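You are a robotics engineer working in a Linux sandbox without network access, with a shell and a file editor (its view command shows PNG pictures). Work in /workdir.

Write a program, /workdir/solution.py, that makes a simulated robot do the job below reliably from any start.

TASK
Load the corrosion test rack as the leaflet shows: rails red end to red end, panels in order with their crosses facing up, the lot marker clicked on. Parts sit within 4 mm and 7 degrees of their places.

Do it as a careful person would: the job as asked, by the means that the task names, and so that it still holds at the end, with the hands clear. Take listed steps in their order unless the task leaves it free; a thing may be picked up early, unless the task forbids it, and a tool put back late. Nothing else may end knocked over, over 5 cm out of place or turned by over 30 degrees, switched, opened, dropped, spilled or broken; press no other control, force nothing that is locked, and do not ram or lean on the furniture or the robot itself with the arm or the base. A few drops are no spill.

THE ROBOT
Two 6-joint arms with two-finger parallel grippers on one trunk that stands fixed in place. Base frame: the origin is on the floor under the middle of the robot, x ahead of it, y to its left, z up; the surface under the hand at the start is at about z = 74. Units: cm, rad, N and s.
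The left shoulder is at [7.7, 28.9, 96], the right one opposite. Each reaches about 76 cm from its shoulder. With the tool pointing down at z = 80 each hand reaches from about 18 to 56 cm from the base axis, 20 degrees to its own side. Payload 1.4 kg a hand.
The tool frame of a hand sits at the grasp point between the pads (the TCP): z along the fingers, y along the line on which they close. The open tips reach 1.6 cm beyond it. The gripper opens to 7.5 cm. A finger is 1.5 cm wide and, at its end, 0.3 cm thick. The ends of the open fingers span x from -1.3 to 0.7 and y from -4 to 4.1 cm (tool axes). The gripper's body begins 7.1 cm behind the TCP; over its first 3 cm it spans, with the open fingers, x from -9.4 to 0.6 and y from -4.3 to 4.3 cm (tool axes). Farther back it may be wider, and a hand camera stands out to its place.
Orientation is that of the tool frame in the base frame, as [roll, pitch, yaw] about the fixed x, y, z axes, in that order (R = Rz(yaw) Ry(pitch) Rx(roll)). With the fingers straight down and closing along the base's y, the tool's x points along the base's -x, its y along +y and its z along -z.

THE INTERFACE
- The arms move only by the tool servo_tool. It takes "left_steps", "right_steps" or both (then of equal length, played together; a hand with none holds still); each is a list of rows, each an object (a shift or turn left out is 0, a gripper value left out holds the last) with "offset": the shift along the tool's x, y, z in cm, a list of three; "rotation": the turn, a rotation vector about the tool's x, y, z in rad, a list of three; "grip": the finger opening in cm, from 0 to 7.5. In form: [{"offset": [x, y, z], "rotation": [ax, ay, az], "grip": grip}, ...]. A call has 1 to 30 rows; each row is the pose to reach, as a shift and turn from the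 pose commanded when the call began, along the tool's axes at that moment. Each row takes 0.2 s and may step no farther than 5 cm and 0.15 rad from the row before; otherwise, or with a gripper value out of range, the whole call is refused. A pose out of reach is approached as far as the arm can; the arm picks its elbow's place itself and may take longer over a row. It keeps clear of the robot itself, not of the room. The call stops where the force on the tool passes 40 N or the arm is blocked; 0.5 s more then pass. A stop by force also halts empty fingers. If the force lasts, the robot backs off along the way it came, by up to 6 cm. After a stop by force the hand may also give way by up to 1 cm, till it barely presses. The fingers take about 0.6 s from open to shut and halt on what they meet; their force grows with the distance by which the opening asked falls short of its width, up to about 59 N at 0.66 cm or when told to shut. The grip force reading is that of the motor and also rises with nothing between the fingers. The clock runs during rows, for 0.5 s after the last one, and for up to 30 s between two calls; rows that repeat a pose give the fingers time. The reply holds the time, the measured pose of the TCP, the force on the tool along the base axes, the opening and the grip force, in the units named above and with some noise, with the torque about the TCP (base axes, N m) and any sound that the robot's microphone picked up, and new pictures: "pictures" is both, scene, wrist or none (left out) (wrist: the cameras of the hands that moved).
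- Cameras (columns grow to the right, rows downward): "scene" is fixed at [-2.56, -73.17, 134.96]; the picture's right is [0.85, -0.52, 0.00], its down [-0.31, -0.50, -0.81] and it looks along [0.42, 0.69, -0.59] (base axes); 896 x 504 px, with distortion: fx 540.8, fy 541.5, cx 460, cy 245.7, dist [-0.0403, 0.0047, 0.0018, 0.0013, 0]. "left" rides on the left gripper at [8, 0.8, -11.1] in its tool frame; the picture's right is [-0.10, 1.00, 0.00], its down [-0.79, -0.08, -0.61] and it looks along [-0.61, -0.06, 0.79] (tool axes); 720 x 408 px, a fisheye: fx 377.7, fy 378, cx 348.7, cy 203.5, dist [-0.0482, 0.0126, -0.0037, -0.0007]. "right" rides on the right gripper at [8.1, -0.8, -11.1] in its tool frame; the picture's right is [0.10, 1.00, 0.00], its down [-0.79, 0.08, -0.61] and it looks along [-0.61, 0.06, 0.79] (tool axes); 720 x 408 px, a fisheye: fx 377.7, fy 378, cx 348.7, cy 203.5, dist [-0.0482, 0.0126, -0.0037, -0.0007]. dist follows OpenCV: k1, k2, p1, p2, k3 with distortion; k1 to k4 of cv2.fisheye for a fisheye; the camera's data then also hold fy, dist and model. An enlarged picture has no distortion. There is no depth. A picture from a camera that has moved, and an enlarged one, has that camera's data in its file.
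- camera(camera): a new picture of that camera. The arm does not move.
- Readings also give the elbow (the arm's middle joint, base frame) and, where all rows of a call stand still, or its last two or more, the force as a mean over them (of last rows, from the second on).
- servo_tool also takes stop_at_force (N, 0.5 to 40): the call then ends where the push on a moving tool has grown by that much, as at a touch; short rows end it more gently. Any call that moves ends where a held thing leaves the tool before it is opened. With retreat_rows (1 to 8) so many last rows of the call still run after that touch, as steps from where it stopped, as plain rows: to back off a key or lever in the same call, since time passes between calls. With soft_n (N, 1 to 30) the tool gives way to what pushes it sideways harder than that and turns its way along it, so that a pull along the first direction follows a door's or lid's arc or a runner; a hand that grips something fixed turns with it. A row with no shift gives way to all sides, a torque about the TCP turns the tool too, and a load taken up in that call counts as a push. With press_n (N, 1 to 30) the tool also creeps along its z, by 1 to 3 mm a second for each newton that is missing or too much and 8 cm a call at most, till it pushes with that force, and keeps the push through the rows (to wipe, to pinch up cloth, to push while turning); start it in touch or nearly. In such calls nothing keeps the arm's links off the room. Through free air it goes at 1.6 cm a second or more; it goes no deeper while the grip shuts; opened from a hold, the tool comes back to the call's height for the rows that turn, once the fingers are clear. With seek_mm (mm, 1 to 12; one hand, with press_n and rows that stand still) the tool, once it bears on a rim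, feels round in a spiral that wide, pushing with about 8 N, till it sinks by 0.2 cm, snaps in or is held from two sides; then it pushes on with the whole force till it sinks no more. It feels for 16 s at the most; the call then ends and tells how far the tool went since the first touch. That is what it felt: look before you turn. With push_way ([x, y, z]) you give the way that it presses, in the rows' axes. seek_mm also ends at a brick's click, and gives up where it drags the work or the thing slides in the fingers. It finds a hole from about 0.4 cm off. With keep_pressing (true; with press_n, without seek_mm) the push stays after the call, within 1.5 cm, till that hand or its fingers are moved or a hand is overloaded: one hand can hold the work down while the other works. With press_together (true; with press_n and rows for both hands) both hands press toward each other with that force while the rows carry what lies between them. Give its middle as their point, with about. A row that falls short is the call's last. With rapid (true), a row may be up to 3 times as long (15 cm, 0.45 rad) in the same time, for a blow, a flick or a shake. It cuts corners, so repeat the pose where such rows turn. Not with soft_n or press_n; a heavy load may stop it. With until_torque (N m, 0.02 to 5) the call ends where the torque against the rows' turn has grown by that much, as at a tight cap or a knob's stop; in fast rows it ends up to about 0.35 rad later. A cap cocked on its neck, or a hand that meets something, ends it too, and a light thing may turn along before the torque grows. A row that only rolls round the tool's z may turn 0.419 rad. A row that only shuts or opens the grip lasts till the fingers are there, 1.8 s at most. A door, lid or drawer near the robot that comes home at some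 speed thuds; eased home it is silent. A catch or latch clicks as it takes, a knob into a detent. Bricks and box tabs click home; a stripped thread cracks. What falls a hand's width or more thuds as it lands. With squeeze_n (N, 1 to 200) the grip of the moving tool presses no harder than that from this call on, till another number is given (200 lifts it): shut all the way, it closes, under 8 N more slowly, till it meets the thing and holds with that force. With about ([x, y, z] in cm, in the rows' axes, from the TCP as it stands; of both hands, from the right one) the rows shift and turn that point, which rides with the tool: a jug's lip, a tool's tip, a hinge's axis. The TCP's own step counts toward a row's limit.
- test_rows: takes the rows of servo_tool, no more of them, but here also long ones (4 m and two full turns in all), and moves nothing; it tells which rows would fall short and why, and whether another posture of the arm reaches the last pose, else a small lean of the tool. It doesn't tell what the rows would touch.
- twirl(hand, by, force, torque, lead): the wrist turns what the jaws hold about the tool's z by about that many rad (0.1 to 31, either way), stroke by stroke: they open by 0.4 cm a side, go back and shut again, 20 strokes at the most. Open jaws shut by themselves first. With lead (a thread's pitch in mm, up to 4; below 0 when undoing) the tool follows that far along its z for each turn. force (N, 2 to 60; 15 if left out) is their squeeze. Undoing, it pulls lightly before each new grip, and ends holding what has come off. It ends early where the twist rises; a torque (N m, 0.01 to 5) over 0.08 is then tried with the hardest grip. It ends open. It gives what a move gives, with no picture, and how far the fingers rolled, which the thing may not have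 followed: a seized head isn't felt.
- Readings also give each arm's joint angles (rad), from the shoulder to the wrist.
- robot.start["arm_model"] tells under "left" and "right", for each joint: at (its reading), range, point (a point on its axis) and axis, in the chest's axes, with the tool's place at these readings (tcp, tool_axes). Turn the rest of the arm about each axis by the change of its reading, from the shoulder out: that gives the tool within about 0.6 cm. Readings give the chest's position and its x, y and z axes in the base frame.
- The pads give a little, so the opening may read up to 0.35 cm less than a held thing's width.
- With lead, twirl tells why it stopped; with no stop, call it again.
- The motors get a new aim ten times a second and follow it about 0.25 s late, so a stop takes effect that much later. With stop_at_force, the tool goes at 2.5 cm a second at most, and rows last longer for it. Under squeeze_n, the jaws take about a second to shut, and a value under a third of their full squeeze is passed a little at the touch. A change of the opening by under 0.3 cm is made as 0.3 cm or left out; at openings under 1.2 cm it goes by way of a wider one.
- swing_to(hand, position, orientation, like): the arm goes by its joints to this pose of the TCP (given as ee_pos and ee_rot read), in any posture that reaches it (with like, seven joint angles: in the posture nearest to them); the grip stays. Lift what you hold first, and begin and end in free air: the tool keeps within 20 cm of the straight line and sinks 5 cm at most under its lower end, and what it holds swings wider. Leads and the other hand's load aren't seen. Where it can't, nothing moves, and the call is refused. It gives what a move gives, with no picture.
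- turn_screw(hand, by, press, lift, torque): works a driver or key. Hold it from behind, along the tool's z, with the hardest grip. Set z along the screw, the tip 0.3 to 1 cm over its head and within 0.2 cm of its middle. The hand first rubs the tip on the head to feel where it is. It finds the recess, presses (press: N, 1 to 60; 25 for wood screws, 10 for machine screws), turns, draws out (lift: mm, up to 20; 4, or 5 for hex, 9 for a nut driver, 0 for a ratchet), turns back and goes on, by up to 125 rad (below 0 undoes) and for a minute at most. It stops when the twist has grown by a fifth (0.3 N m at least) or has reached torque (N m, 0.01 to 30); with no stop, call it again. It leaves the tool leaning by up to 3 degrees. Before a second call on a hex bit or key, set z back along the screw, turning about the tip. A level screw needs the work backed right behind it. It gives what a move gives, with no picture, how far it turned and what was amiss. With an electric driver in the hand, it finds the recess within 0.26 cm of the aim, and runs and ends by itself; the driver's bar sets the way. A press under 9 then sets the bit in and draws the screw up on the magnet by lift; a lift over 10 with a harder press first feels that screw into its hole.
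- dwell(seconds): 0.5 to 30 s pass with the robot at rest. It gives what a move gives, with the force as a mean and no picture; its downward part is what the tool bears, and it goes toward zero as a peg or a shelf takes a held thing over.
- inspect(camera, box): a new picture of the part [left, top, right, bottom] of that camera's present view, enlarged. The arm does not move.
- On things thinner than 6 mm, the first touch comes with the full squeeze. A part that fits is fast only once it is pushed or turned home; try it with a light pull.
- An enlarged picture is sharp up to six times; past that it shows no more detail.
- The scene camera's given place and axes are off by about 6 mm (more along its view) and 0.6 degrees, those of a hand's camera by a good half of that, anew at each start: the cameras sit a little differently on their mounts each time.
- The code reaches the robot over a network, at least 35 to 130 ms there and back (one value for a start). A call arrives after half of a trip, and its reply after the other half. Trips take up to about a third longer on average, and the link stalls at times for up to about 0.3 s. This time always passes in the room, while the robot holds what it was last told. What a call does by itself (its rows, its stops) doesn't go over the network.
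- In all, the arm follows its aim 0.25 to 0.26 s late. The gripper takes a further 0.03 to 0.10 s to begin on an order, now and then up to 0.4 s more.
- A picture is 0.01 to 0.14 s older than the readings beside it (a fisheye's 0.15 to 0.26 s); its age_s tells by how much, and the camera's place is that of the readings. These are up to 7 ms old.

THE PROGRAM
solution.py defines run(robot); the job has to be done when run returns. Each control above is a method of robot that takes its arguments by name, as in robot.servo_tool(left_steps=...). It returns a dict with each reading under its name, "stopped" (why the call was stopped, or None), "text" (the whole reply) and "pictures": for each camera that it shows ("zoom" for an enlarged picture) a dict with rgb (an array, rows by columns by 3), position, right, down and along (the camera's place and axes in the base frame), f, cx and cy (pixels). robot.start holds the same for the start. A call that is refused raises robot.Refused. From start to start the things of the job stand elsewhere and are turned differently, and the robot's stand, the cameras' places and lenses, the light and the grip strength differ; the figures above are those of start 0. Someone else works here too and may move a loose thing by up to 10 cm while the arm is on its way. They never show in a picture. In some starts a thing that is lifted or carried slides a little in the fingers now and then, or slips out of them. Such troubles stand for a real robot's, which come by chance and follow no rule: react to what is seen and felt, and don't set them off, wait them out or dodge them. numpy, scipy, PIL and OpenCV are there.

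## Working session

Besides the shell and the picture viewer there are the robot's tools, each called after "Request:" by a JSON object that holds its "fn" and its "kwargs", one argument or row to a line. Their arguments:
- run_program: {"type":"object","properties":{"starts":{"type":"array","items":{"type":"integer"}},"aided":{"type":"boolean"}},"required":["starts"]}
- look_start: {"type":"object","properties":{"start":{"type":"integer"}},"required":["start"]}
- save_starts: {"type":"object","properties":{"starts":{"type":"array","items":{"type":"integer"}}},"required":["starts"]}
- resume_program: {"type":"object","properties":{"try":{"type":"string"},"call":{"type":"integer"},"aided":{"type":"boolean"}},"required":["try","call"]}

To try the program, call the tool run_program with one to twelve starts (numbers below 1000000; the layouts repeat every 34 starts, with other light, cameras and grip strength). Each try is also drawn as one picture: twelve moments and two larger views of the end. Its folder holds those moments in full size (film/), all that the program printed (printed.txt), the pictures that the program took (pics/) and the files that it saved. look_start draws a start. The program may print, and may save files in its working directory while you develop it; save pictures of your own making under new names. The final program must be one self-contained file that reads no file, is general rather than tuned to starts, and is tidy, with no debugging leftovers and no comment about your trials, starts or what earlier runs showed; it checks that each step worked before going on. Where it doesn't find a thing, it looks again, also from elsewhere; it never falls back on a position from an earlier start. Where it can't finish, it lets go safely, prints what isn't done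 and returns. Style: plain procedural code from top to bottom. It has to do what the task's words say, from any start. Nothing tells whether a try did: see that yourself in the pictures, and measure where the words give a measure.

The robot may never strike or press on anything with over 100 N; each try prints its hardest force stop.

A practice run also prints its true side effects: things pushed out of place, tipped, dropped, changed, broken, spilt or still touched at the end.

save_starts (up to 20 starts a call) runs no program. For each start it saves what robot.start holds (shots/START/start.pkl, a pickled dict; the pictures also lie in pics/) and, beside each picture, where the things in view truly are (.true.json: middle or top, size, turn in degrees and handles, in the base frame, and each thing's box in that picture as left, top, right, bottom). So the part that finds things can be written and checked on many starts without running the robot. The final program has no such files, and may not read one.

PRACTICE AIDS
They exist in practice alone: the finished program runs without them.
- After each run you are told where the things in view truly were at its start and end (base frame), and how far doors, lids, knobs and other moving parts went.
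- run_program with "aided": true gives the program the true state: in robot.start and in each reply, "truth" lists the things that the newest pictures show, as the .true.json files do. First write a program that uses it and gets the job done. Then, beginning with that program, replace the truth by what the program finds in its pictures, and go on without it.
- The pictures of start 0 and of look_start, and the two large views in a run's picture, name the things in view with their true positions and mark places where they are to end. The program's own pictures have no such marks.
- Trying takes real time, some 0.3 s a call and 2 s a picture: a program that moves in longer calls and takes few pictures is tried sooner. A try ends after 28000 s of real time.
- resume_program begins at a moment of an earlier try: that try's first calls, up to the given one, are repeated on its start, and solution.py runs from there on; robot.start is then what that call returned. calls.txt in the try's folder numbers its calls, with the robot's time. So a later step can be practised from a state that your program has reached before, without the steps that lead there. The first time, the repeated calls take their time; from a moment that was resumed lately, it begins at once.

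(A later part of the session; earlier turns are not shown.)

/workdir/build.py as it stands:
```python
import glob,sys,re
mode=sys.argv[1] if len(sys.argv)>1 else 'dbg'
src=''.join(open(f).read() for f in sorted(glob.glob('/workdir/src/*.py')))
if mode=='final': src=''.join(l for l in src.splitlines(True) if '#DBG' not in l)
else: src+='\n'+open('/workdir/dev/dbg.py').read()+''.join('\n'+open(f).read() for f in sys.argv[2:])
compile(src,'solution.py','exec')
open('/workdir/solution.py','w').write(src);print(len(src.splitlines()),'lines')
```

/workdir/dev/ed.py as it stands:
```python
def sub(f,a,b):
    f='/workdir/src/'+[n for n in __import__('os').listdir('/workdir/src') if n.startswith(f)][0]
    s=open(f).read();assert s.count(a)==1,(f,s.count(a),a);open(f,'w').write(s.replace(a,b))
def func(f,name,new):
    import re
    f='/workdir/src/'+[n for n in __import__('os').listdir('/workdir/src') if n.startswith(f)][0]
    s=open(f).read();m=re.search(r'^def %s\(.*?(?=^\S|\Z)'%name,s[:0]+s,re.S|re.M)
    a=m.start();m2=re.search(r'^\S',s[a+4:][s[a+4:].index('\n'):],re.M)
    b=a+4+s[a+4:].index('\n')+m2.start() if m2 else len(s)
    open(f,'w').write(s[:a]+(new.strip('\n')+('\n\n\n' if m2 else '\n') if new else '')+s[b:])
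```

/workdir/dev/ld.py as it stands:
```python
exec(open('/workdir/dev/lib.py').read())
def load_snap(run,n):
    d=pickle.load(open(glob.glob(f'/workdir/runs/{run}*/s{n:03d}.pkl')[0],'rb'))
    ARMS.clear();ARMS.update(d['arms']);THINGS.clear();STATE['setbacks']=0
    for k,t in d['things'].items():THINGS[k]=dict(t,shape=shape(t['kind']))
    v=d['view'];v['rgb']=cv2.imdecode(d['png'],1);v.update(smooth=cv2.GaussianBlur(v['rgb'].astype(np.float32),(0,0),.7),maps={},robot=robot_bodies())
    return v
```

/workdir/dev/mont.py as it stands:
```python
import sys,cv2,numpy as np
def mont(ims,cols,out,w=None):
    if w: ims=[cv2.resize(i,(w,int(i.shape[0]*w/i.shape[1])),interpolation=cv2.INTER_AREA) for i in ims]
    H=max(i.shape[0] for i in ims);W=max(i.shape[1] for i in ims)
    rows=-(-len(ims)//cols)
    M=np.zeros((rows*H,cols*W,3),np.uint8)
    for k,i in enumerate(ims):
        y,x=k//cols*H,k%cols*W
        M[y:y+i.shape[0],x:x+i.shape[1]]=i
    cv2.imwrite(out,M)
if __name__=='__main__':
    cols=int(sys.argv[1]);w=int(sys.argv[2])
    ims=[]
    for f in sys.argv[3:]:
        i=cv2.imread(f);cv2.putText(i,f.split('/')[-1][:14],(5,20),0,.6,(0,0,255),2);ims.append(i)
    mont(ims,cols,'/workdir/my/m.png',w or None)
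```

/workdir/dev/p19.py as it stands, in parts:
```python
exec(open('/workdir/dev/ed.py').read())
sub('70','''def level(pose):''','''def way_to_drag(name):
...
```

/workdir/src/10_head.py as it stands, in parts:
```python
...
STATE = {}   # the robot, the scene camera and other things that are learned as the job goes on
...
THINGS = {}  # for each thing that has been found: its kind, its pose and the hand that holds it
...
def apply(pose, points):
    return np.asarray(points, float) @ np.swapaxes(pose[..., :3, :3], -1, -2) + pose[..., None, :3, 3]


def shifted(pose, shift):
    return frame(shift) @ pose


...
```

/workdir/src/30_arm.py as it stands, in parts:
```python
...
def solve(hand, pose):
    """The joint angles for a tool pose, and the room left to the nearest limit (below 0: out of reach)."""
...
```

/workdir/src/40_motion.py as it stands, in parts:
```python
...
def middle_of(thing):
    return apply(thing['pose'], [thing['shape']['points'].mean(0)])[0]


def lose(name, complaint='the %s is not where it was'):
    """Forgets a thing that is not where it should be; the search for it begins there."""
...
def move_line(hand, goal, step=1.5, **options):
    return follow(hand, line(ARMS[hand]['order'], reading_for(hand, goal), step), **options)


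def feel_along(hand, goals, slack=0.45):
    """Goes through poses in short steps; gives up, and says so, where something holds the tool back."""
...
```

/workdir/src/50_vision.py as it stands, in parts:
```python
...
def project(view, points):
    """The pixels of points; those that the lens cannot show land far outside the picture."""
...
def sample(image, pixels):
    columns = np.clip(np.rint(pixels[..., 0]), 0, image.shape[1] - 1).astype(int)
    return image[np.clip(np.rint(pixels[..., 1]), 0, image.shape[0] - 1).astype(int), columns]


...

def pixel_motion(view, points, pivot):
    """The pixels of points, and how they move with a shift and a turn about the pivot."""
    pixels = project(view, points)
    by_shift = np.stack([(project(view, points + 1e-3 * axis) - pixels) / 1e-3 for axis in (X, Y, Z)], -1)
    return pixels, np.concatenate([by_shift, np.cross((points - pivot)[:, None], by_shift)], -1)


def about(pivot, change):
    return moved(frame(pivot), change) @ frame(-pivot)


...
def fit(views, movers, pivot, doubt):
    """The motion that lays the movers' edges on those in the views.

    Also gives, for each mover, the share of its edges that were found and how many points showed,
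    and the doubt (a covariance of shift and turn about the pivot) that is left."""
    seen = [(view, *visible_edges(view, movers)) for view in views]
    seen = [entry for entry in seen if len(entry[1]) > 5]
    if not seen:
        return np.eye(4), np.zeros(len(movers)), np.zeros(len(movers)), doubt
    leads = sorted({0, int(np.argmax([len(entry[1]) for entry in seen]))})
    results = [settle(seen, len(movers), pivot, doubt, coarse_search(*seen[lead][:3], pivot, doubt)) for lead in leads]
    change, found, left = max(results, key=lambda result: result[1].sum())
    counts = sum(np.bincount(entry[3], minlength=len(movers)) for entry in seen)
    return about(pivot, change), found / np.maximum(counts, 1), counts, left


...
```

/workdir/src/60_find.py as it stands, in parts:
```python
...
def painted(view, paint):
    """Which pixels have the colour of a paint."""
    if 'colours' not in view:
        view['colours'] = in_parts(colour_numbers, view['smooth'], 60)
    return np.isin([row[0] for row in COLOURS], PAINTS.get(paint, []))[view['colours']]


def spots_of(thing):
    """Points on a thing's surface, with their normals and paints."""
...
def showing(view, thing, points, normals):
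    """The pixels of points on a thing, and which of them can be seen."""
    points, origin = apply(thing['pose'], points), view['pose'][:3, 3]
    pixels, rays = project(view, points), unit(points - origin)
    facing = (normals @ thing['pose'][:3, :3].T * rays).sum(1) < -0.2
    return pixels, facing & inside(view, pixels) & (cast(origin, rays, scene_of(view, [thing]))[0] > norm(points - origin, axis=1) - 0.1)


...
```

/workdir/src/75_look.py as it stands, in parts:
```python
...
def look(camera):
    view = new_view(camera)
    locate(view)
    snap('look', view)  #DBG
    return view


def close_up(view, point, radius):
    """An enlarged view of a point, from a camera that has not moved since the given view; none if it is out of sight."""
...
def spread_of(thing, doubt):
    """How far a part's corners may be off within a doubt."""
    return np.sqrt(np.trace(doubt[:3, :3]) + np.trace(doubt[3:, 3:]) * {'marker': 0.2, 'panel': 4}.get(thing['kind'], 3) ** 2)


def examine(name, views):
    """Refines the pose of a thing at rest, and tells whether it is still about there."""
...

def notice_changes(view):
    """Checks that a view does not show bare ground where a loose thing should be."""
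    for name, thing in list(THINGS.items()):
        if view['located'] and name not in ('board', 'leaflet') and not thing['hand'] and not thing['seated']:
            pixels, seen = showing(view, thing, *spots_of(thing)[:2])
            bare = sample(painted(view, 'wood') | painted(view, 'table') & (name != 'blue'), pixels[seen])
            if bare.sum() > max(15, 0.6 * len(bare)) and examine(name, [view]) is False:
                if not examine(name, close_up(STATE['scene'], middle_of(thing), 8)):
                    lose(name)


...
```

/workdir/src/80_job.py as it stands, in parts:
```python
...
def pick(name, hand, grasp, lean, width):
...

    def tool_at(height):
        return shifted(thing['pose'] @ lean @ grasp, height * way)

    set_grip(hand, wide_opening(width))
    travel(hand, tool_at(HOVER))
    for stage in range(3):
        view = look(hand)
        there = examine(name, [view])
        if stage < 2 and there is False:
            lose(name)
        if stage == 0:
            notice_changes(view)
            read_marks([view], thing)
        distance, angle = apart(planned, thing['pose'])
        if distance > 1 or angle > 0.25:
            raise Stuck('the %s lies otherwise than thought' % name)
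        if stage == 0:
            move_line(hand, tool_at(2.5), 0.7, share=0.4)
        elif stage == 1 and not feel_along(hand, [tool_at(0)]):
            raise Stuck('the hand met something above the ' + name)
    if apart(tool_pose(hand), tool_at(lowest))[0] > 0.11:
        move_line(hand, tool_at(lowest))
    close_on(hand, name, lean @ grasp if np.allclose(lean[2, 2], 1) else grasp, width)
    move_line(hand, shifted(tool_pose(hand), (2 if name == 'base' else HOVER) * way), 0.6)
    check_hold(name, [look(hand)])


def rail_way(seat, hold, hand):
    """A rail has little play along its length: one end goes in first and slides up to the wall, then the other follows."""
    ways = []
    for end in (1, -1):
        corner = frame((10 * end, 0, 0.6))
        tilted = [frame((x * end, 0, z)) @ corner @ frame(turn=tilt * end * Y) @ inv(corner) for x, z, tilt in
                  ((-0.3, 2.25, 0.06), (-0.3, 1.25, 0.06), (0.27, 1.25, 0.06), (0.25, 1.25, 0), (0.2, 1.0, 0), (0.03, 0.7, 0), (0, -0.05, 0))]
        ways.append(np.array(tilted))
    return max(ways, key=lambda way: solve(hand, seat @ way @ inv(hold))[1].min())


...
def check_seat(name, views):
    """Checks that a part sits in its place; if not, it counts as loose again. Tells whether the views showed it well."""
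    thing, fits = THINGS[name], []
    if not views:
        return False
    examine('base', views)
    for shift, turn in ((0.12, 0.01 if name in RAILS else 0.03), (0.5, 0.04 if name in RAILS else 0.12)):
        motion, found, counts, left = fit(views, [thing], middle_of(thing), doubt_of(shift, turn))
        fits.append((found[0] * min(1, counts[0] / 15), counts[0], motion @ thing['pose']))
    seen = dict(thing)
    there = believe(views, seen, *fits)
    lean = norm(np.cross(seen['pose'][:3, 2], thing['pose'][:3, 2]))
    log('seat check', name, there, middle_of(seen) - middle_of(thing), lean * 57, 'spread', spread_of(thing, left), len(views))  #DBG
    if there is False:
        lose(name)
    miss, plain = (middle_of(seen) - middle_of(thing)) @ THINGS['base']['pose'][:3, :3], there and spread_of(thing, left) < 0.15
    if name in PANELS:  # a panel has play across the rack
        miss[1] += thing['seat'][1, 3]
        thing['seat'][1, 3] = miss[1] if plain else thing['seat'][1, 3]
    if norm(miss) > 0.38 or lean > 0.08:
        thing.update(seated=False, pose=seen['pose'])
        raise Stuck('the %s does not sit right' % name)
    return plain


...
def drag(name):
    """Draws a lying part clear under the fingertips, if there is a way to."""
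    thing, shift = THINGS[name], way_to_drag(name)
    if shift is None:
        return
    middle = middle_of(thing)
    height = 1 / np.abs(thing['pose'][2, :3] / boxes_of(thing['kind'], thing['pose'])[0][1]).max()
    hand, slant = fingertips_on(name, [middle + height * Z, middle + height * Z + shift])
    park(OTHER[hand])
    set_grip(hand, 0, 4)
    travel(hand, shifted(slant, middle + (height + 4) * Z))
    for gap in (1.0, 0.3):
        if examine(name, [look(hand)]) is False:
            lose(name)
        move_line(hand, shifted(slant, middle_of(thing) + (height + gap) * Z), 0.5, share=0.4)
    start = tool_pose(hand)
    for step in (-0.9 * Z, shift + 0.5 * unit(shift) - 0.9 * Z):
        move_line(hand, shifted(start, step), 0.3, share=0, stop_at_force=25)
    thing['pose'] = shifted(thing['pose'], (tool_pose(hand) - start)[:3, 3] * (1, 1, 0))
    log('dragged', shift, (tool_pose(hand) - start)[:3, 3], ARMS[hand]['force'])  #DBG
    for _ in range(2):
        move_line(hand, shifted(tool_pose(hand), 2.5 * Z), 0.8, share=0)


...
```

```bash
cd /workdir && cat > dev/p20.py <<'EOF'
exec(open('/workdir/dev/ed.py').read())
sub('50','''def pixel_motion(view''','''def washed_out(view, pixels):
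    """Which pixels lie where the picture is too bright to show anything."""
    if 'white' not in view['maps']:
        view['maps']['white'] = cv2.erode(view['smooth'].min(-1), np.ones((3, 3))) > 243
    return sample(view['maps']['white'], pixels)


def pixel_motion(view''')
sub('50','''    counts = sum(np.bincount(entry[3], minlength=len(movers)) for entry in seen)
    return about(pivot, change), found / np.maximum(counts, 1), counts, left''','''    motion = about(pivot, change)
    counts = sum(np.bincount(owners, 1 - 0.8 * washed_out(view, project(view, apply(motion, points))), len(movers))
                 for view, points, _, owners in seen)
    return motion, np.minimum(found / np.maximum(counts, 1), 1), counts, left''')
func('75','notice_changes','''
def is_gone(name, view):
    """Whether a hand's view misses a thing, and neither the scene camera nor the last search has found it just there."""
    middle, lost = middle_of(THINGS[name]), STATE['lost']
    if examine(name, [view]) is not False or lost.get('name') == name and norm(middle_of(lost) - middle) < 0.5:
        return False
    return not examine(name, close_up(STATE['scene'], middle, 8))


def notice_changes(view):
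    """Checks that a view does not show bare ground where a loose thing should be."""
    for name, thing in list(THINGS.items()):
        if view['located'] and name not in ('board', 'leaflet') and not thing['hand'] and not thing['seated']:
            pixels, seen = showing(view, thing, *spots_of(thing)[:2])
            bare = sample(painted(view, 'wood') | painted(view, 'table') & (name != 'blue'), pixels[seen])
            if bare.sum() > max(15, 0.6 * len(bare)) and is_gone(name, view):
                lose(name)
''')
sub('80','''        there = examine(name, [view])
        if stage < 2 and there is False:
            lose(name)
''','''        if stage == 2:
            examine(name, [view])
        elif is_gone(name, view):
            lose(name)
''')
sub('80','''not feel_along(hand, [tool_at(0)]):''','''not feel_along(hand, [tool_at(0)], 0.5 + 0.1 * min(STATE['setbacks'], 2)):''')
sub('80','''    return max(ways, key=lambda way: solve(hand, seat @ way @ inv(hold))[1].min())''','''    return sorted(ways, key=lambda way: -solve(hand, seat @ way @ inv(hold))[1].min())[STATE['setbacks'] % 2]''')
sub('80','''    if norm(miss) > 0.38 or lean > 0.08:''','''    if norm(miss) > max(0.38, 2 * spread) or lean > max(0.08, 0.45 * spread):''')
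sub('80','''    miss, plain = (middle_of(seen) - middle_of(thing)) @ THINGS['base']['pose'][:3, :3], there and spread_of(thing, left) < 0.15
''','''    miss, spread = (middle_of(seen) - middle_of(thing)) @ THINGS['base']['pose'][:3, :3], spread_of(thing, left)
    plain = there and spread < 0.15
''')
sub('80','''        if examine(name, [look(hand)]) is False:
            lose(name)
        move_line(hand, shifted(slant''','''        if is_gone(name, look(hand)):
            lose(name)
        move_line(hand, shifted(slant''')
sub('80','''    if examine(name, [look(hand)]) is False:
        lose(name)


def put_down''','''    if is_gone(name, look(hand)):
        lose(name)


def put_down''')
EOF
python3 dev/p20.py && python3 build.py dbg && cat dev/lib.py && cat > dev/t20.py <<'EOF'
exec(open('/workdir/dev/ld.py').read())
for run,n,name in (('030_start74',32,'zinc'),('030_start74',33,'zinc'),('030_start74',56,'zinc'),('030_start86',47,'zinc'),('030_start86',52,'zinc'),('030_start123',68,'copper')):
    v=load_snap(run,n)
    m=cv2.erode(v['smooth'].min(-1),np.ones((3,3)))
    print(run,n,np.histogram(m,[0,220,230,235,240,243,246,250,253,256])[0]*100//m.size)
    print(examine(name,[v]))
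EOF
python3 dev/t20.py
```

```text
2244 lines
import glob,json,pickle,sys,time,re
sys.path.insert(0,'/workdir/dev')
from mont import mont
for f in sorted(glob.glob('/workdir/src/*.py')): exec(compile(open(f).read(),f,'exec'))
np.set_printoptions(precision=2,suppress=True,linewidth=170)
def truth_list(s):
    T={}
    for c in ['scene','right','left']:
        for t in json.load(open(f'/workdir/shots/{s}/pics/000_{c}.true.json'))['things']: T[(t['name'],tuple(t['centre']))]=t
    return list(T.values())
def truth_things(L):
    W={};rails=list(RAILS)
    def P(t,dz,extra=np.eye(4)): return frame(t['centre'],np.radians(t['yaw'])*Z)@extra@frame((0,0,-dz))
    for t in L:
        n=t['name']
        if 'rack base' in n: W['base']=('base',P(t,2.2,frame(turn=-np.radians(t['tilt'])*X)))
        elif 'rail' in n: W[rails.pop(0)]=('rail',P(t,1.5,frame(turn=np.radians(t['tilt'])*X)))
        elif 'test panel' in n: W[n.split()[0]]=('panel',P(t,3.7))
        elif 'marker' in n: W['marker']=('marker',P(t,0,frame(turn=-np.radians(t['tilt'])*X)@frame(turn=Z*np.pi/2)))
        elif 'leaflet' in n: W['leaflet']=('leaflet',frame((*t['centre'][:2],74),np.radians(t['yaw']+90)*Z)@frame((-9.65,0,0)))
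    if all(p in W for p in PANELS):
        A=np.array([complex(*h) for h in PANEL_HOLDERS]);B=np.array([complex(*W[p][1][:2,3]) for p in PANELS])
        r=((B-B.mean())*np.conj(A-A.mean())).sum();r/=abs(r);c=B.mean()-r*A.mean()
        W['board']=('board',frame((c.real,c.imag,BOARD_Z),np.angle(r)*Z))
        if 'leaflet' not in W: W['leaflet']=('leaflet',W['board'][1]@frame((21,0,-1.2)))
    return {n:dict(kind=k,pose=p,hand=None) for n,(k,p) in W.items()}
def log(*a,**k): pass
def setup(st):
    ARMS.clear();THINGS.clear()
    for h in HANDS: ARMS[h]=dict(normal=np.eye(22),sum=np.zeros(22),model=np.zeros(22),fix=np.eye(4),rest=np.zeros(6))
    note(st)
def load_truth(s):
    W=truth_things(truth_list(s))
    for t in W.values():t['shape']=shape(t['kind'])
    return W
def draw(v,movers=None,col=(0,255,0),scale=1):
    im=cv2.resize(v['rgb'][:,:,::-1],None,fx=scale,fy=scale,interpolation=cv2.INTER_CUBIC);p=visible_edges(v,movers or list(THINGS.values()))[0]
    for u in (project(v,p)+.5)*scale-.5: cv2.circle(im,(int(u[0]*16+.5),int(u[1]*16+.5)),14,col,-1,cv2.LINE_AA,4)
    return im
def loadpic(f):
    p=json.load(open(f[:-4]+'.json'));p['rgb']=cv2.imread(f)[:,:,::-1].copy();return p
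030_start74 32 [74  5  2  2  1  1  1  1  8]
True
030_start74 33 [72  6  3  2  1  1  1  1  9]
False
030_start74 56 [65  4  2  3  1  1  2  3 14]
False
030_start86 47 [88  1  0  0  0  0  1  3  1]
True
030_start86 52 [85  2  1  1  0  0  0  4  2]
True
030_start123 68 [99  0  0  0  0  0  0  0  0]
True
```

```bash
cd /workdir && python3 build.py dbg dev/drop.py
```

```text
2267 lines
```

Request:
{"fn": "run_program", "kwargs": {
  "starts": [1,5,9,13]
}}

```text
start 1: the program ran to its end; ended at 195 s after 81 calls; force stops 0; side effects: none; picture: runs/031_start1/film.png
truly, at the start (base frame, cm): panel rack base middle [47.4, -9.0, 77.4], turned -91.0 degrees; slotted rail middle [37.9, -8.9, 76.7], turned -91.0 degrees; slotted rail middle [56.9, -9.1, 76.7], turned 89.0 degrees; zinc plated test panel middle [48.1, -36.0, 78.9], turned 179.0 degrees; copper plated test panel middle [55.6, 9.9, 78.9], turned -1.0 degrees; black oxide test panel middle [55.2, -28.1, 78.9], turned 179.0 degrees; blue painted test panel middle [48.7, 18.0, 78.9], turned 179.0 degrees; yellow painted test panel middle [41.2, -27.9, 78.9], turned -1.0 degrees; green painted test panel middle [41.6, 10.1, 78.9], turned 179.0 degrees; lot marker middle [43.9, -34.7, 76.1], turned 103.0 degrees; yellow banana plug middle [55.2, 42.0, 74.6], turned -90.0 degrees; yellow banana plug middle [55.2, 38.0, 74.6], turned -90.0 degrees; red banana plug middle [55.2, 33.5, 74.6], turned -90.0 degrees; black banana plug middle [55.2, -47.5, 74.6], turned -90.0 degrees; black banana plug middle [55.2, -51.5, 74.6], turned -90.0 degrees; red banana plug middle [55.2, 29.5, 74.6], turned -90.0 degrees
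truly, at the end (base frame, cm): panel rack base middle [47.4, -9.0, 77.4], turned -91.0 degrees; slotted rail middle [37.9, -8.9, 76.7], turned -91.0 degrees; slotted rail middle [59.0, -9.3, 76.0], turned 88.0 degrees; zinc plated test panel middle [48.1, -36.0, 78.9], turned 179.0 degrees; copper plated test panel middle [55.6, 9.9, 78.9], turned -1.0 degrees; black oxide test panel middle [55.2, -28.1, 78.9], turned 179.0 degrees; blue painted test panel middle [48.7, 18.0, 78.9], turned 179.0 degrees; yellow painted test panel middle [41.2, -27.9, 78.9], turned -1.0 degrees; green painted test panel middle [41.6, 10.1, 78.9], turned 179.0 degrees; lot marker middle [44.0, -34.6, 76.1], turned 47.0 degrees; green banana plug middle [55.2, -56.0, 74.6], turned -90.0 degrees; black banana plug middle [55.2, -51.5, 74.6], turned -90.0 degrees; green banana plug middle [55.2, -60.0, 74.6], turned -90.0 degrees; black banana plug middle [55.2, -47.5, 74.6], turned -90.0 degrees; yellow banana plug middle [55.2, 42.0, 74.6], turned -90.0 degrees
DROP first rail 2.7
setback first rail still held
setback first rail the first rail is not where it was
setback first rail there is no way to bring the first rail to its place
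setback first rail there is no way to bring the first rail to its place
setback first rail there is no way to bring the first rail to its place
setback first rail there is no way to bring the first rail to its place
setback first rail there is no way to bring the first rail to its place
setback first rail there is no way to bring the first rail to its place
Stopped: there is no way to bring the first rail to its place. Not done: first rail, second rail, zinc, copper, black, blue, yellow, green, marker.

start 5: the program ran to its end; ended at 1593 s after 985 calls; force stops 0; side effects: none; picture: runs/031_start5/film.png
truly, at the start (base frame, cm): panel rack base middle [42.2, -8.7, 77.4], turned -89.0 degrees; slotted rail middle [35.6, -10.8, 76.7], turned 95.0 degrees; slotted rail middle [51.7, -8.4, 76.7], turned 91.0 degrees; zinc plated test panel middle [43.9, -35.6, 78.9], turned -179.0 degrees; copper plated test panel middle [49.8, 10.5, 78.9], turned 1.0 degrees; black oxide test panel middle [50.7, -27.5, 78.9], turned -179.0 degrees; blue painted test panel middle [42.6, 18.4, 78.9], turned -179.0 degrees; yellow painted test panel middle [36.7, -27.8, 78.9], turned 1.0 degrees; green painted test panel middle [35.8, 10.2, 78.9], turned -179.0 degrees; lot marker middle [29.5, -34.6, 76.1], turned -53.0 degrees; corrosion test kit board middle [40.2, -8.7, 75.3], turned -89.0 degrees; red banana plug middle [50.2, 29.5, 74.6], turned -90.0 degrees; red banana plug middle [50.2, 33.5, 74.6], turned -90.0 degrees; yellow banana plug middle [50.2, 38.0, 74.6], turned -90.0 degrees; leaflet middle [71.7, -14.6, 87.3], turned -91.0 degrees; yellow banana plug middle [50.2, 42.0, 74.6], turned -90.0 degrees
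truly, at the end (base frame, cm): panel rack base middle [39.6, -8.7, 77.4], turned -74.0 degrees; slotted rail middle [38.2, -9.2, 78.2], turned -74.0 degrees; slotted rail middle [41.0, -8.3, 78.2], turned -74.0 degrees; zinc plated test panel middle [37.5, -0.8, 81.5], turned -74.0 degrees; copper plated test panel middle [38.3, -3.6, 81.5], turned -74.0 degrees; black oxide test panel middle [39.1, -6.4, 81.5], turned -74.0 degrees; blue painted test panel middle [45.1, 6.3, 75.3], turned 150.0 degrees; yellow painted test panel middle [36.6, -27.8, 78.9], turned 1.0 degrees; green painted test panel middle [35.7, 10.2, 78.9], turned -179.0 degrees; lot marker middle [29.7, -34.6, 76.1], turned -10.0 degrees; yellow banana plug middle [50.2, 42.0, 74.6], turned -90.0 degrees; yellow banana plug middle [50.2, 38.0, 74.6], turned -90.0 degrees
DROP first rail 13.2
setback first rail the first rail is not where it was
setback first rail the first rail is not where it was
setback first rail the first rail is not where it was
DROP second rail 6.0
setback second rail the second rail is not where it was
DROP zinc 9.0
setback zinc the zinc is not where it was
DROP copper 3.3
setback copper the copper is not where it was
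DROP black 13.8
setback black the black is not where it was
DROP blue 11.6
setback blue the blue is not where it was
setback blue cannot find: blue
setback blue the blue is not where it was
setback blue the blue lies otherwise than thought
setback blue the fingers missed the blue
setback blue the blue is not where it was
setback blue the blue lies otherwise than thought
setback blue the fingers missed the blue
Stopped: the fingers missed the blue. Not done: blue, yellow, green, marker.

start 9: the program crashed; ended at 1747 s after 1136 calls; force stops 0; side effects: none; picture: runs/031_start9/film.png
truly, at the start (base frame, cm): panel rack base middle [42.5, -13.8, 77.4], turned -92.0 degrees; slotted rail middle [33.0, -13.5, 76.7], turned -92.0 degrees; slotted rail middle [54.7, -9.5, 76.7], turned -87.0 degrees; zinc plated test panel middle [42.6, -40.9, 78.9], turned 178.0 degrees; copper plated test panel middle [51.1, 4.9, 78.9], turned -2.0 degrees; black oxide test panel middle [49.9, -33.1, 78.9], turned 178.0 degrees; blue painted test panel middle [44.3, 13.1, 78.9], turned 178.0 degrees; yellow painted test panel middle [35.9, -32.6, 78.9], turned -2.0 degrees; green painted test panel middle [37.1, 5.3, 78.9], turned 178.0 degrees; lot marker middle [26.0, -47.0, 76.1], turned -74.0 degrees; corrosion test kit board middle [40.5, -13.8, 75.3], turned -92.0 degrees; red banana plug middle [50.2, 24.5, 74.6], turned -90.0 degrees; red banana plug middle [50.2, 28.5, 74.6], turned -90.0 degrees; yellow banana plug middle [50.2, 33.0, 74.6], turned -90.0 degrees; leaflet middle [71.1, -10.6, 87.3], turned -94.0 degrees
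truly, at the end (base frame, cm): panel rack base middle [42.5, -13.8, 77.4], turned -92.0 degrees; slotted rail middle [44.0, -13.8, 78.2], turned -92.0 degrees; slotted rail middle [41.0, -13.7, 78.2], turned -92.0 degrees; zinc plated test panel middle [42.8, -5.5, 81.5], turned -92.0 degrees; copper plated test panel middle [42.7, -8.4, 81.5], turned -92.0 degrees; black oxide test panel middle [42.7, -11.3, 81.5], turned -92.0 degrees; blue painted test panel middle [42.5, -14.2, 81.5], turned -92.0 degrees; yellow painted test panel middle [42.4, -17.1, 81.5], turned -92.0 degrees; green painted test panel middle [39.6, -0.3, 78.0], turned 99.0 degrees; lot marker middle [26.1, -47.2, 76.1], turned -27.0 degrees; green banana plug middle [50.2, -65.0, 74.6], turned -90.0 degrees; green banana plug middle [50.2, -61.0, 74.6], turned -90.0 degrees; black banana plug middle [50.2, -56.5, 74.6], turned -90.0 degrees; black banana plug middle [50.2, -52.5, 74.6], turned -90.0 degrees; green test lead middle [65.6, -63.0, 74.3]; black test lead middle [65.6, -54.5, 74.3]
DROP first rail 6.0
setback first rail the first rail is not where it was
DROP second rail 9.9
setback second rail the second rail is not where it was
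DROP zinc 13.0
setback zinc the zinc is not where it was
DROP black 12.3
setback zinc the black is not where it was
DROP copper 8.2
setback copper the copper is not where it was
DROP blue 9.6
setback blue the blue is not where it was
setback blue the blue lies otherwise than thought
setback blue the blue does not sit right
DROP yellow 8.7
setback yellow the yellow is not where it was
setback yellow the yellow lies otherwise than thought
setback yellow the hand met something above the yellow
setback yellow the hand met something above the yellow
setback yellow the hand met something above the yellow
setback yellow the hand met something above the yellow
DROP green 14.9
setback green the green is not where it was
setback green there is no way to bring the green to its place
setback green cannot find: green
setback green cannot find: green
setback green cannot find: green
Traceback (most recent call last):
  File "solution.py", line 2243, in run
    try: _run(_Robot(robot))
         ~~~~^^^^^^^^^^^^^^^
  File "solution.py", line 2190, in run
    load_rack()
    ~~~~~~~~~^^
  File "solution.py", line 2164, in load_rack
    take_step(name)
    ~~~~~~~~~^^^^^^
  File "solution.py", line 2127, in take_step
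    pick(name, step['hand'], step['grasp'], step['lean'], step['width'])
    ~~~~^^^^^^^^^^^^^^^^^^^^^^^^^^^^^^^^^^^^^^^^^^^^^^^^^^^^^^^^^^^^^^^^
  File "solution.py", line 1857, in pick
    elif is_gone(name, view):
         ~~~~~~~^^^^^^^^^^^^
  File "solution.py", line 1657, in is_gone
    return not examine(name, close_up(STATE['scene'], middle, 8))
               ~~~~~~~^^^^^^^^^^^^^^^^^^^^^^^^^^^^^^^^^^^^^^^^^^^
  File "solution.py", line 1647, in examine
    there = believe(views, thing, *fits)
  File "solution.py", line 1626, in believe
    colours, count = paint_share(views, dict(thing, pose=pose))
                     ~~~~~~~~~~~^^^^^^^^^^^^^^^^^^^^^^^^^^^^^^^
  File "solution.py", line 932, in paint_share
    right = np.concatenate(right)
ValueError: need at least one array to concatenate

start 13: the program ran to its end; ended at 1174 s after 699 calls; force stops 0; side effects: none; picture: runs/031_start13/film.png
truly, at the start (base frame, cm): panel rack base middle [42.7, -13.0, 77.4], turned -88.0 degrees; slotted rail middle [35.1, -22.1, 76.7], turned 97.0 degrees; slotted rail middle [50.4, -19.2, 76.7], turned 92.0 degrees; zinc plated test panel middle [42.7, -46.5, 78.9], turned -178.0 degrees; copper plated test panel middle [48.4, -0.3, 78.9], turned 2.0 degrees; black oxide test panel middle [49.5, -38.3, 78.9], turned -178.0 degrees; blue painted test panel middle [41.2, 7.5, 78.9], turned -178.0 degrees; yellow painted test panel middle [35.5, -38.7, 78.9], turned 2.0 degrees; green painted test panel middle [34.4, -0.7, 78.9], turned -178.0 degrees; lot marker middle [23.1, -20.0, 76.1], turned 171.0 degrees; corrosion test kit board middle [38.9, -19.6, 75.3], turned -88.0 degrees; yellow banana plug middle [50.2, 28.0, 74.6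], turned -90.0 degrees; yellow banana plug middle [50.2, 32.0, 74.6], turned -90.0 degrees; red banana plug middle [50.2, 23.5, 74.6], turned -90.0 degrees; red banana plug middle [50.2, 19.5, 74.6], turned -90.0 degrees; leaflet middle [71.9, -10.6, 87.3], turned -98.0 degrees
truly, at the end (base frame, cm): panel rack base middle [42.6, -13.1, 77.4], turned -88.0 degrees; slotted rail middle [41.1, -13.1, 78.2], turned -88.0 degrees; slotted rail middle [44.2, -13.0, 78.2], turned -88.0 degrees; zinc plated test panel middle [42.3, -4.9, 81.5], turned -88.0 degrees; copper plated test panel middle [46.8, -0.3, 79.8], turned 2.0 degrees; black oxide test panel middle [49.5, -38.3, 78.9], turned -178.0 degrees; blue painted test panel middle [41.2, 7.5, 78.9], turned -178.0 degrees; yellow painted test panel middle [35.5, -38.7, 78.9], turned 2.0 degrees; green painted test panel middle [34.4, -0.7, 78.9], turned -178.0 degrees; lot marker middle [26.9, -45.8, 76.1], turned -129.0 degrees; black banana plug middle [50.2, -57.5, 74.6], turned -90.0 degrees; black banana plug middle [50.2, -61.5, 74.6], turned -90.0 degrees; green banana plug middle [50.2, -66.0, 74.6], turned -90.0 degrees; green banana plug middle [50.2, -70.0, 74.6], turned -90.0 degrees
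DROP marker 4.3
setback first rail the marker is not where it was
DROP first rail 3.5
setback first rail the first rail is not where it was
DROP second rail 3.1
setback second rail the second rail is not where it was
DROP zinc 14.3
setback zinc the zinc is not where it was
DROP copper 9.4
setback copper the copper is not where it was
setback copper cannot find: copper
setback copper cannot find: copper
setback copper cannot find: copper
setback copper cannot find: copper
setback copper cannot find: copper
setback copper cannot find: copper
setback copper cannot find: copper
Stopped: cannot find: copper. Not done: copper, black, blue, yellow, green, marker.
```

```bash
cd /workdir && grep -l "left the tool" runs/*/log.txt | while read f; do echo "$f"; grep -B40 "left the tool" $f | grep -E "STEP|closing|left the tool|servo" | tail -4 | cut -c1-150 | sed 's/^/    /' | grep -E "STEP|closing|left the tool"; done | head -80; ls runs | grep -c start
```

```text
runs/016_start26/log.txt
     306.1 closing second rail [ 0.04  0.3   0.1   5.39 -0.19  1.37]
runs/018_start26/log.txt
     381.4 closing yellow [-0.06  0.    0.13 -0.09 -0.16  0.02]
runs/018_start3/log.txt
      57.5 closing first rail [  0.    -0.49   0.1  -10.9   -0.05   2.87]
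runs/021_start68/log.txt
     183.4 closing second rail [ 0.04  0.08  0.07  0.03  0.27 -0.03]
     188.2 STEP second rail place right 0.34 None 
runs/027_start63/log.txt
     586.8 closing yellow [ 0.    0.12  0.13 -0.02 -0.15  0.49]
     591.6 STEP yellow place right 0.25 None 
runs/030_start102/log.txt
     458.7 closing blue [ 0.07 -0.    0.03 -0.11  0.14 -0.14]
runs/030_start123/log.txt
     489.2 closing black [ 0.15 -0.02 -0.04 -0.21  0.2   0.11]
runs/031_start1/log.txt
      54.1 closing first rail [-0.    0.27  0.1   5.71 -0.04  1.53]
      62.3 STEP first rail place right 0.6 None 
87
```

```bash
cd /workdir && grep -E "STEP|SETBACK|DROP|dragged|guess" runs/031_start1/log.txt | cut -c1-170 | tail -32; ls runs/031_start1 | grep jpg | tail -3
```

```text
  15.4    guess marker [ 43.4  -35.26  76.1 ] [-0.73  0.68 -0.  ] edges 0.68 colours 0.96
  15.4    guess marker [ 43.4  -35.27  76.1 ] [-0.73  0.68 -0.  ] edges 0.69 colours 0.96
  15.4    guess marker [ 43.4  -35.25  76.1 ] [-0.73  0.68 -0.  ] edges 0.68 colours 0.96
  15.4 STEP first rail pick right 2.41 0.8 [ 0.26  0.   -0.97  5.83  0.    2.64]
  62.3 DROP first rail 2.68
  62.3 SETBACK still held
  62.3 STEP first rail place right 0.6 None 
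  63.8 SETBACK the first rail is not where it was
  76.4    guess first rail [57.35 -9.91 76.27] [ 0.97 -0.04 -0.22] edges 0.84 colours 0.99
  76.4    guess first rail [56.44 -8.46 75.19] [ 0. -0.  1.] edges 0.5 colours 0.6
  76.4    guess first rail [ 60.33 -10.11  75.62] [-1.    0.05 -0.  ] edges 0.48 colours 0.86
  76.4 SETBACK there is no way to bring the first rail to its place
 101.8    guess first rail [57.37 -9.9  76.28] [ 0.97 -0.04 -0.22] edges 0.87 colours 0.99
 101.8    guess first rail [57.38 -9.97 75.64] [ 1.   -0.03  0.  ] edges 0.66 colours 0.95
 101.8    guess first rail [56.51 -8.01 75.21] [0. 0. 1.] edges 0.46 colours 0.58
 101.8 SETBACK there is no way to bring the first rail to its place
 121.8    guess first rail [57.33 -9.88 76.32] [ 0.97 -0.04 -0.22] edges 0.82 colours 0.99
 121.8    guess first rail [58.96 -8.91 75.2 ] [ 0. -0.  1.] edges 0.3 colours 0.95
 121.8    guess first rail [57.36 -9.94 75.67] [ 1.   -0.04  0.  ] edges 0.67 colours 0.95
 121.8 SETBACK there is no way to bring the first rail to its place
 141.7    guess first rail [57.36 -9.9  76.31] [ 0.97 -0.05 -0.22] edges 0.82 colours 0.99
 141.7    guess first rail [58.98 -9.   75.2 ] [ 0. -0.  1.] edges 0.38 colours 0.94
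 141.7    guess first rail [ 57.45 -10.    75.64] [ 1.   -0.04 -0.  ] edges 0.67 colours 0.96
 141.7 SETBACK there is no way to bring the first rail to its place
 160.3    guess first rail [57.34 -9.88 76.33] [ 0.97 -0.04 -0.22] edges 0.84 colours 0.99
 160.3    guess first rail [58.99 -8.69 75.21] [ 0. -0.  1.] edges 0.34 colours 0.9
 160.3    guess first rail [ 57.43 -10.01  75.63] [ 1.   -0.03 -0.  ] edges 0.64 colours 0.97
 160.3 SETBACK there is no way to bring the first rail to its place
 180.5    guess first rail [57.33 -9.87 76.34] [ 0.97 -0.04 -0.22] edges 0.84 colours 0.99
 180.5    guess first rail [57.37 -9.94 75.66] [ 1.   -0.04 -0.  ] edges 0.67 colours 0.95
 180.5    guess first rail [56.47 -9.63 75.19] [-0. -0.  1.] edges 0.54 colours 0.57
 180.5 SETBACK there is no way to bring the first rail to its place
s024.jpg
s025.jpg
s026.jpg
```

```bash
cd /workdir && for s in 5 9 13; do echo == $s; grep -E "STEP|SETBACK|DROP|dragged|guess|snap" runs/031_start$s/log.txt | sed 's/ cpu.*//' | cut -c1-130 | awk '/snap/{n=$3;next}{print "s" n, $0}' | tail -$([ $s = 5 ] && echo 34 || echo 16); done; ./sm 031 1:25 1:26
```

```text
== 5
s240 1319.1    guess blue [46.73  1.63 75.35] [ 0.23  0.97 -0.  ] edges 0.27 colours 0.41
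s242 1325.6    guess blue [46.75  6.37 75.35] [0.52 0.85 0.  ] edges 0.13 colours 0.05
s244 1341.2    guess blue [46.01  5.15 75.35] [ 0.44  0.9  -0.  ] edges 0.58 colours 0.86
s244 1341.2    guess blue [49.84 13.01 75.35] [-0.44 -0.9   0.  ] edges 0.59 colours 0.82
s244 1341.2    guess blue [44.41  7.03 75.2 ] [-0.  0.  1.] edges 0.3 colours 0.24
s251 1364.2 STEP blue pick left 4.03 5.0 [ 0.82  0.   -0.57 -1.5   0.    7.45]
s252 1375.3 SETBACK the blue lies otherwise than thought
s259 1390.7 STEP blue pick left 6.58 5.0 [ 0.88  0.    0.47 -1.53  0.    0.29]
s262 1412.4 SETBACK the fingers missed the blue
s265 1427.8    guess blue [48.82 10.46 75.35] [-0.48 -0.88  0.  ] edges 0.2 colours 0.11
s267 1431.2    guess blue [50.91 10.8  75.35] [-0.72 -0.69 -0.  ] edges 0.19 colours 0.09
s269 1434.9    guess blue [49.93 12.93 75.35] [-0.43 -0.9   0.  ] edges 0.17 colours 0.06
s271 1450.7    guess blue [49.3  11.89 75.35] [-0.44 -0.9   0.  ] edges 0.0 colours 0.0
s273 1455.7    guess blue [49.3  11.89 75.35] [-0.44 -0.9   0.  ] edges 0.0 colours 0.0
s275 1460.2    guess blue [50.94 11.28 76.28] [-0.73 -0.68 -0.02] edges 0.75 colours 0.65
s275 1460.2    guess blue [44.63  6.93 75.2 ] [ 0. -0.  1.] edges 0.33 colours 0.51
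s275 1460.2    guess blue [47.76 12.23 75.34] [ 0.19 -0.98  0.  ] edges 0.26 colours 0.65
s275 1460.2    guess blue [45.93  9.77 75.2 ] [-0.  0.  1.] edges 0.18 colours 0.2
s275 1460.2    guess blue [35.53 26.89 74.15] [ 0.98  0.18 -0.  ] edges 0.05 colours 0.99
s275 1460.2    guess blue [45.93  8.13 75.19] [-0.  0.  1.] edges 0.29 colours 0.58
s282 1477.6 STEP blue pick left 7.66 5.0 [ 1.    0.    0.   -1.41  0.    1.1 ]
s284 1482.6 SETBACK the blue is not where it was
s287 1497.1    guess blue [51.3   9.91 76.28] [-0.74 -0.68 -0.02] edges 0.19 colours 0.09
s289 1500.6    guess blue [50.02 10.66 76.28] [-0.68 -0.73 -0.02] edges 0.23 colours 0.28
s289 1500.6    guess blue [48.86 11.57 75.35] [-0.24 -0.97 -0.  ] edges 0.19 colours 0.37
s291 1504.3    guess blue [51.08 12.06 76.28] [-0.66 -0.75 -0.02] edges 0.19 colours 0.05
s293 1519.4    guess blue [49.94 11.78 76.28] [-0.57 -0.82 -0.02] edges 0.5 colours 0.63
s293 1519.4    guess blue [49.68 12.86 75.35] [-0.19 -0.98 -0.  ] edges 0.13 colours 0.84
s293 1519.4    guess blue [44.14  7.05 75.2 ] [-0. -0.  1.] edges 0.24 colours 0.17
s293 1519.4    guess blue [45.33  9.31 75.2 ] [-0.  0.  1.] edges 0.18 colours 0.09
s300 1542.9 STEP blue pick left 7.84 5.0 [ 1.    0.    0.   -1.41  0.    1.1 ]
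s301 1546.5 SETBACK the blue lies otherwise than thought
s308 1562.0 STEP blue pick left 7.74 5.0 [ 1.    0.    0.   -1.41  0.    1.1 ]
s311 1585.0 SETBACK the fingers missed the blue
== 9
s323 1700.4    guess green [41.45  0.08 75.19] [-0.  0.  1.] edges 0.25 colours 0.36
s323 1700.4    guess green [39.26 -1.48 75.2 ] [0. 0. 1.] edges 0.27 colours 0.22
s323 1700.4    guess green [42.   1.5 75.2] [0. 0. 1.] edges 0.22 colours 0.24
s323 1700.4    guess green [38.97  2.31 75.67] [ 0.43 -0.9  -0.04] edges 0.54 colours 0.43
s325 1706.1    guess green [ 52.52 -61.37  73.95] [ 0.04 -1.   -0.03] edges 0.42 colours 0.23
s325 1706.1 SETBACK cannot find: green
s328 1720.9    guess green [ 52.26 -61.38  73.95] [ 0.05 -1.   -0.03] edges 0.3 colours 0.19
s328 1720.9    guess green [44.73  1.42 75.35] [-0.95  0.3  -0.  ] edges 0.24 colours 0.34
s328 1720.9    guess green [ 53.63 -62.19  75.55] [-0.33 -0.2   0.92] edges 0.55 colours 0.36
s330 1729.2    guess green [ 52.43 -61.37  73.95] [ 0.05 -1.   -0.03] edges 0.41 colours 0.21
s330 1729.2    guess green [44.73  1.42 75.35] [-0.95  0.3  -0.  ] edges 0.24 colours 0.35
s332 1733.8    guess green [ 52.44 -61.37  73.95] [ 0.03 -1.   -0.03] edges 0.4 colours 0.18
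s332 1733.8    guess green [ 48.23 -66.97  74.  ] [ 0. -0.  1.] edges 0.53 colours 0.72
s332 1733.8    guess green [ 49.5  -63.27  74.  ] [-0. -0.  1.] edges 0.25 colours 0.51
s332 1733.8    guess green [44.73  1.42 75.35] [-0.95  0.3  -0.  ] edges 0.24 colours 0.34
s335 1743.1 STEP green pick right 2.58 5.0 [-0.74 -0.   -0.67  1.45  0.    7.7 ]
== 13
s169  924.8    guess copper [48.16 -3.1  75.2 ] [-0. -0.  1.] edges 0.24 colours 0.25
s169  924.8    guess copper [48.62 -1.13 75.2 ] [-0. -0.  1.] edges 0.3 colours 0.1
s183  978.9 SETBACK cannot find: copper
s188 1016.7    guess copper [47.91 -4.52 75.2 ] [ 0. -0.  1.] edges 0.3 colours 0.38
s188 1016.7    guess copper [ 47.26 -11.56  75.35] [-0.06  1.   -0.  ] edges 0.43 colours 0.51
s188 1016.7    guess copper [49.9  -3.23 75.72] [-0.31  0.3   0.9 ] edges 0.43 colours 0.58
s188 1016.7    guess copper [49.42 -1.99 75.58] [-0.18  0.13  0.98] edges 0.42 colours 0.34
s202 1071.8 SETBACK cannot find: copper
s205 1088.7    guess copper [46.71 -2.62 75.2 ] [-0.  0.  1.] edges 0.36 colours 0.29
s205 1088.7    guess copper [46.89 -3.09 75.2 ] [0. 0. 1.] edges 0.23 colours 0.36
s205 1088.7    guess copper [46.72 -2.94 75.2 ] [0. 0. 1.] edges 0.24 colours 0.22
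s209 1126.3    guess copper [46.85 -3.9  75.2 ] [-0. -0.  1.] edges 0.39 colours 0.47
s209 1126.3    guess copper [47.64 -3.55 75.2 ] [-0. -0.  1.] edges 0.37 colours 0.34
s209 1126.3    guess copper [47.51 -3.27 75.2 ] [-0.  0.  1.] edges 0.34 colours 0.32
s213 1142.6    guess copper [48.81 -4.27 75.09] [-0.24 -0.09  0.97] edges 0.37 colours 0.16
s221 1169.9 SETBACK cannot find: copper
```

View /workdir/my/m.png

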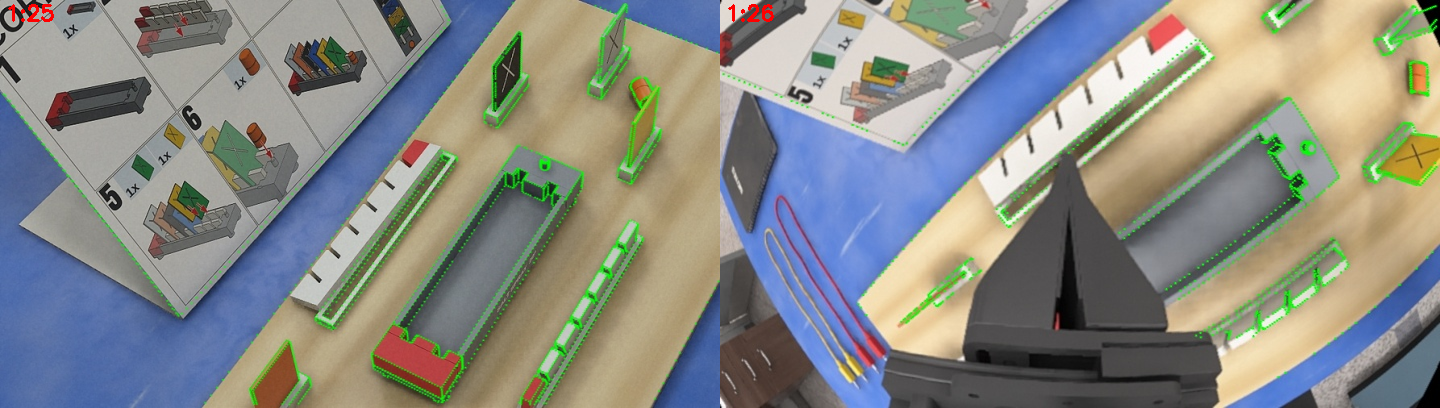

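```bash
cd /workdir && grep -E "snap (25[0-9]|26[0-2]) " runs/031_start5/log.txt | sed 's/ cpu.*//' | tr '\n' ';'; echo; grep -E "snap (18[4-9]|32[1-3]) " runs/031_start13/log.txt runs/031_start9/log.txt | sed 's/ cpu.*//;s/.*start//' | tr '\n' ';'; ./sm 031 5:252 5:260 5:262 9:322 13:186 13:187
```

```text
1364.2  snap 250 look left;1364.2  snap 251 zoom left;1375.3  snap 252 look left;1375.3  snap 253 zoom scene;1384.1  snap 254 look left;1384.1  snap 255 zoom left;1387.6  snap 256 look left;1387.6  snap 257 zoom left;1390.7  snap 258 look left;1390.7  snap 259 zoom left;1396.8  snap 260 look left;1399.3  snap 261 look left;1406.8  snap 262 look left;
13/log.txt: 988.5  snap 184 look scene;13/log.txt: 988.5  snap 185 zoom scene;13/log.txt: 997.2  snap 186 look right;13/log.txt: 997.2  snap 187 zoom scene;13/log.txt:1016.7  snap 188 look left;13/log.txt:1016.7  snap 189 zoom scene;9/log.txt:1072.1  snap 184 look right;9/log.txt:1074.2  snap 185 look right;9/log.txt:1080.0  snap 186 look left;9/log.txt:1080.0  snap 187 zoom left;9/log.txt:1089.9  snap 188 look right;9/log.txt:1093.6  snap 189 look right;9/log.txt:1694.6  snap 321 look left;9/log.txt:1694.6  snap 322 zoom scene;9/log.txt:1700.4  snap 323 look left;
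```

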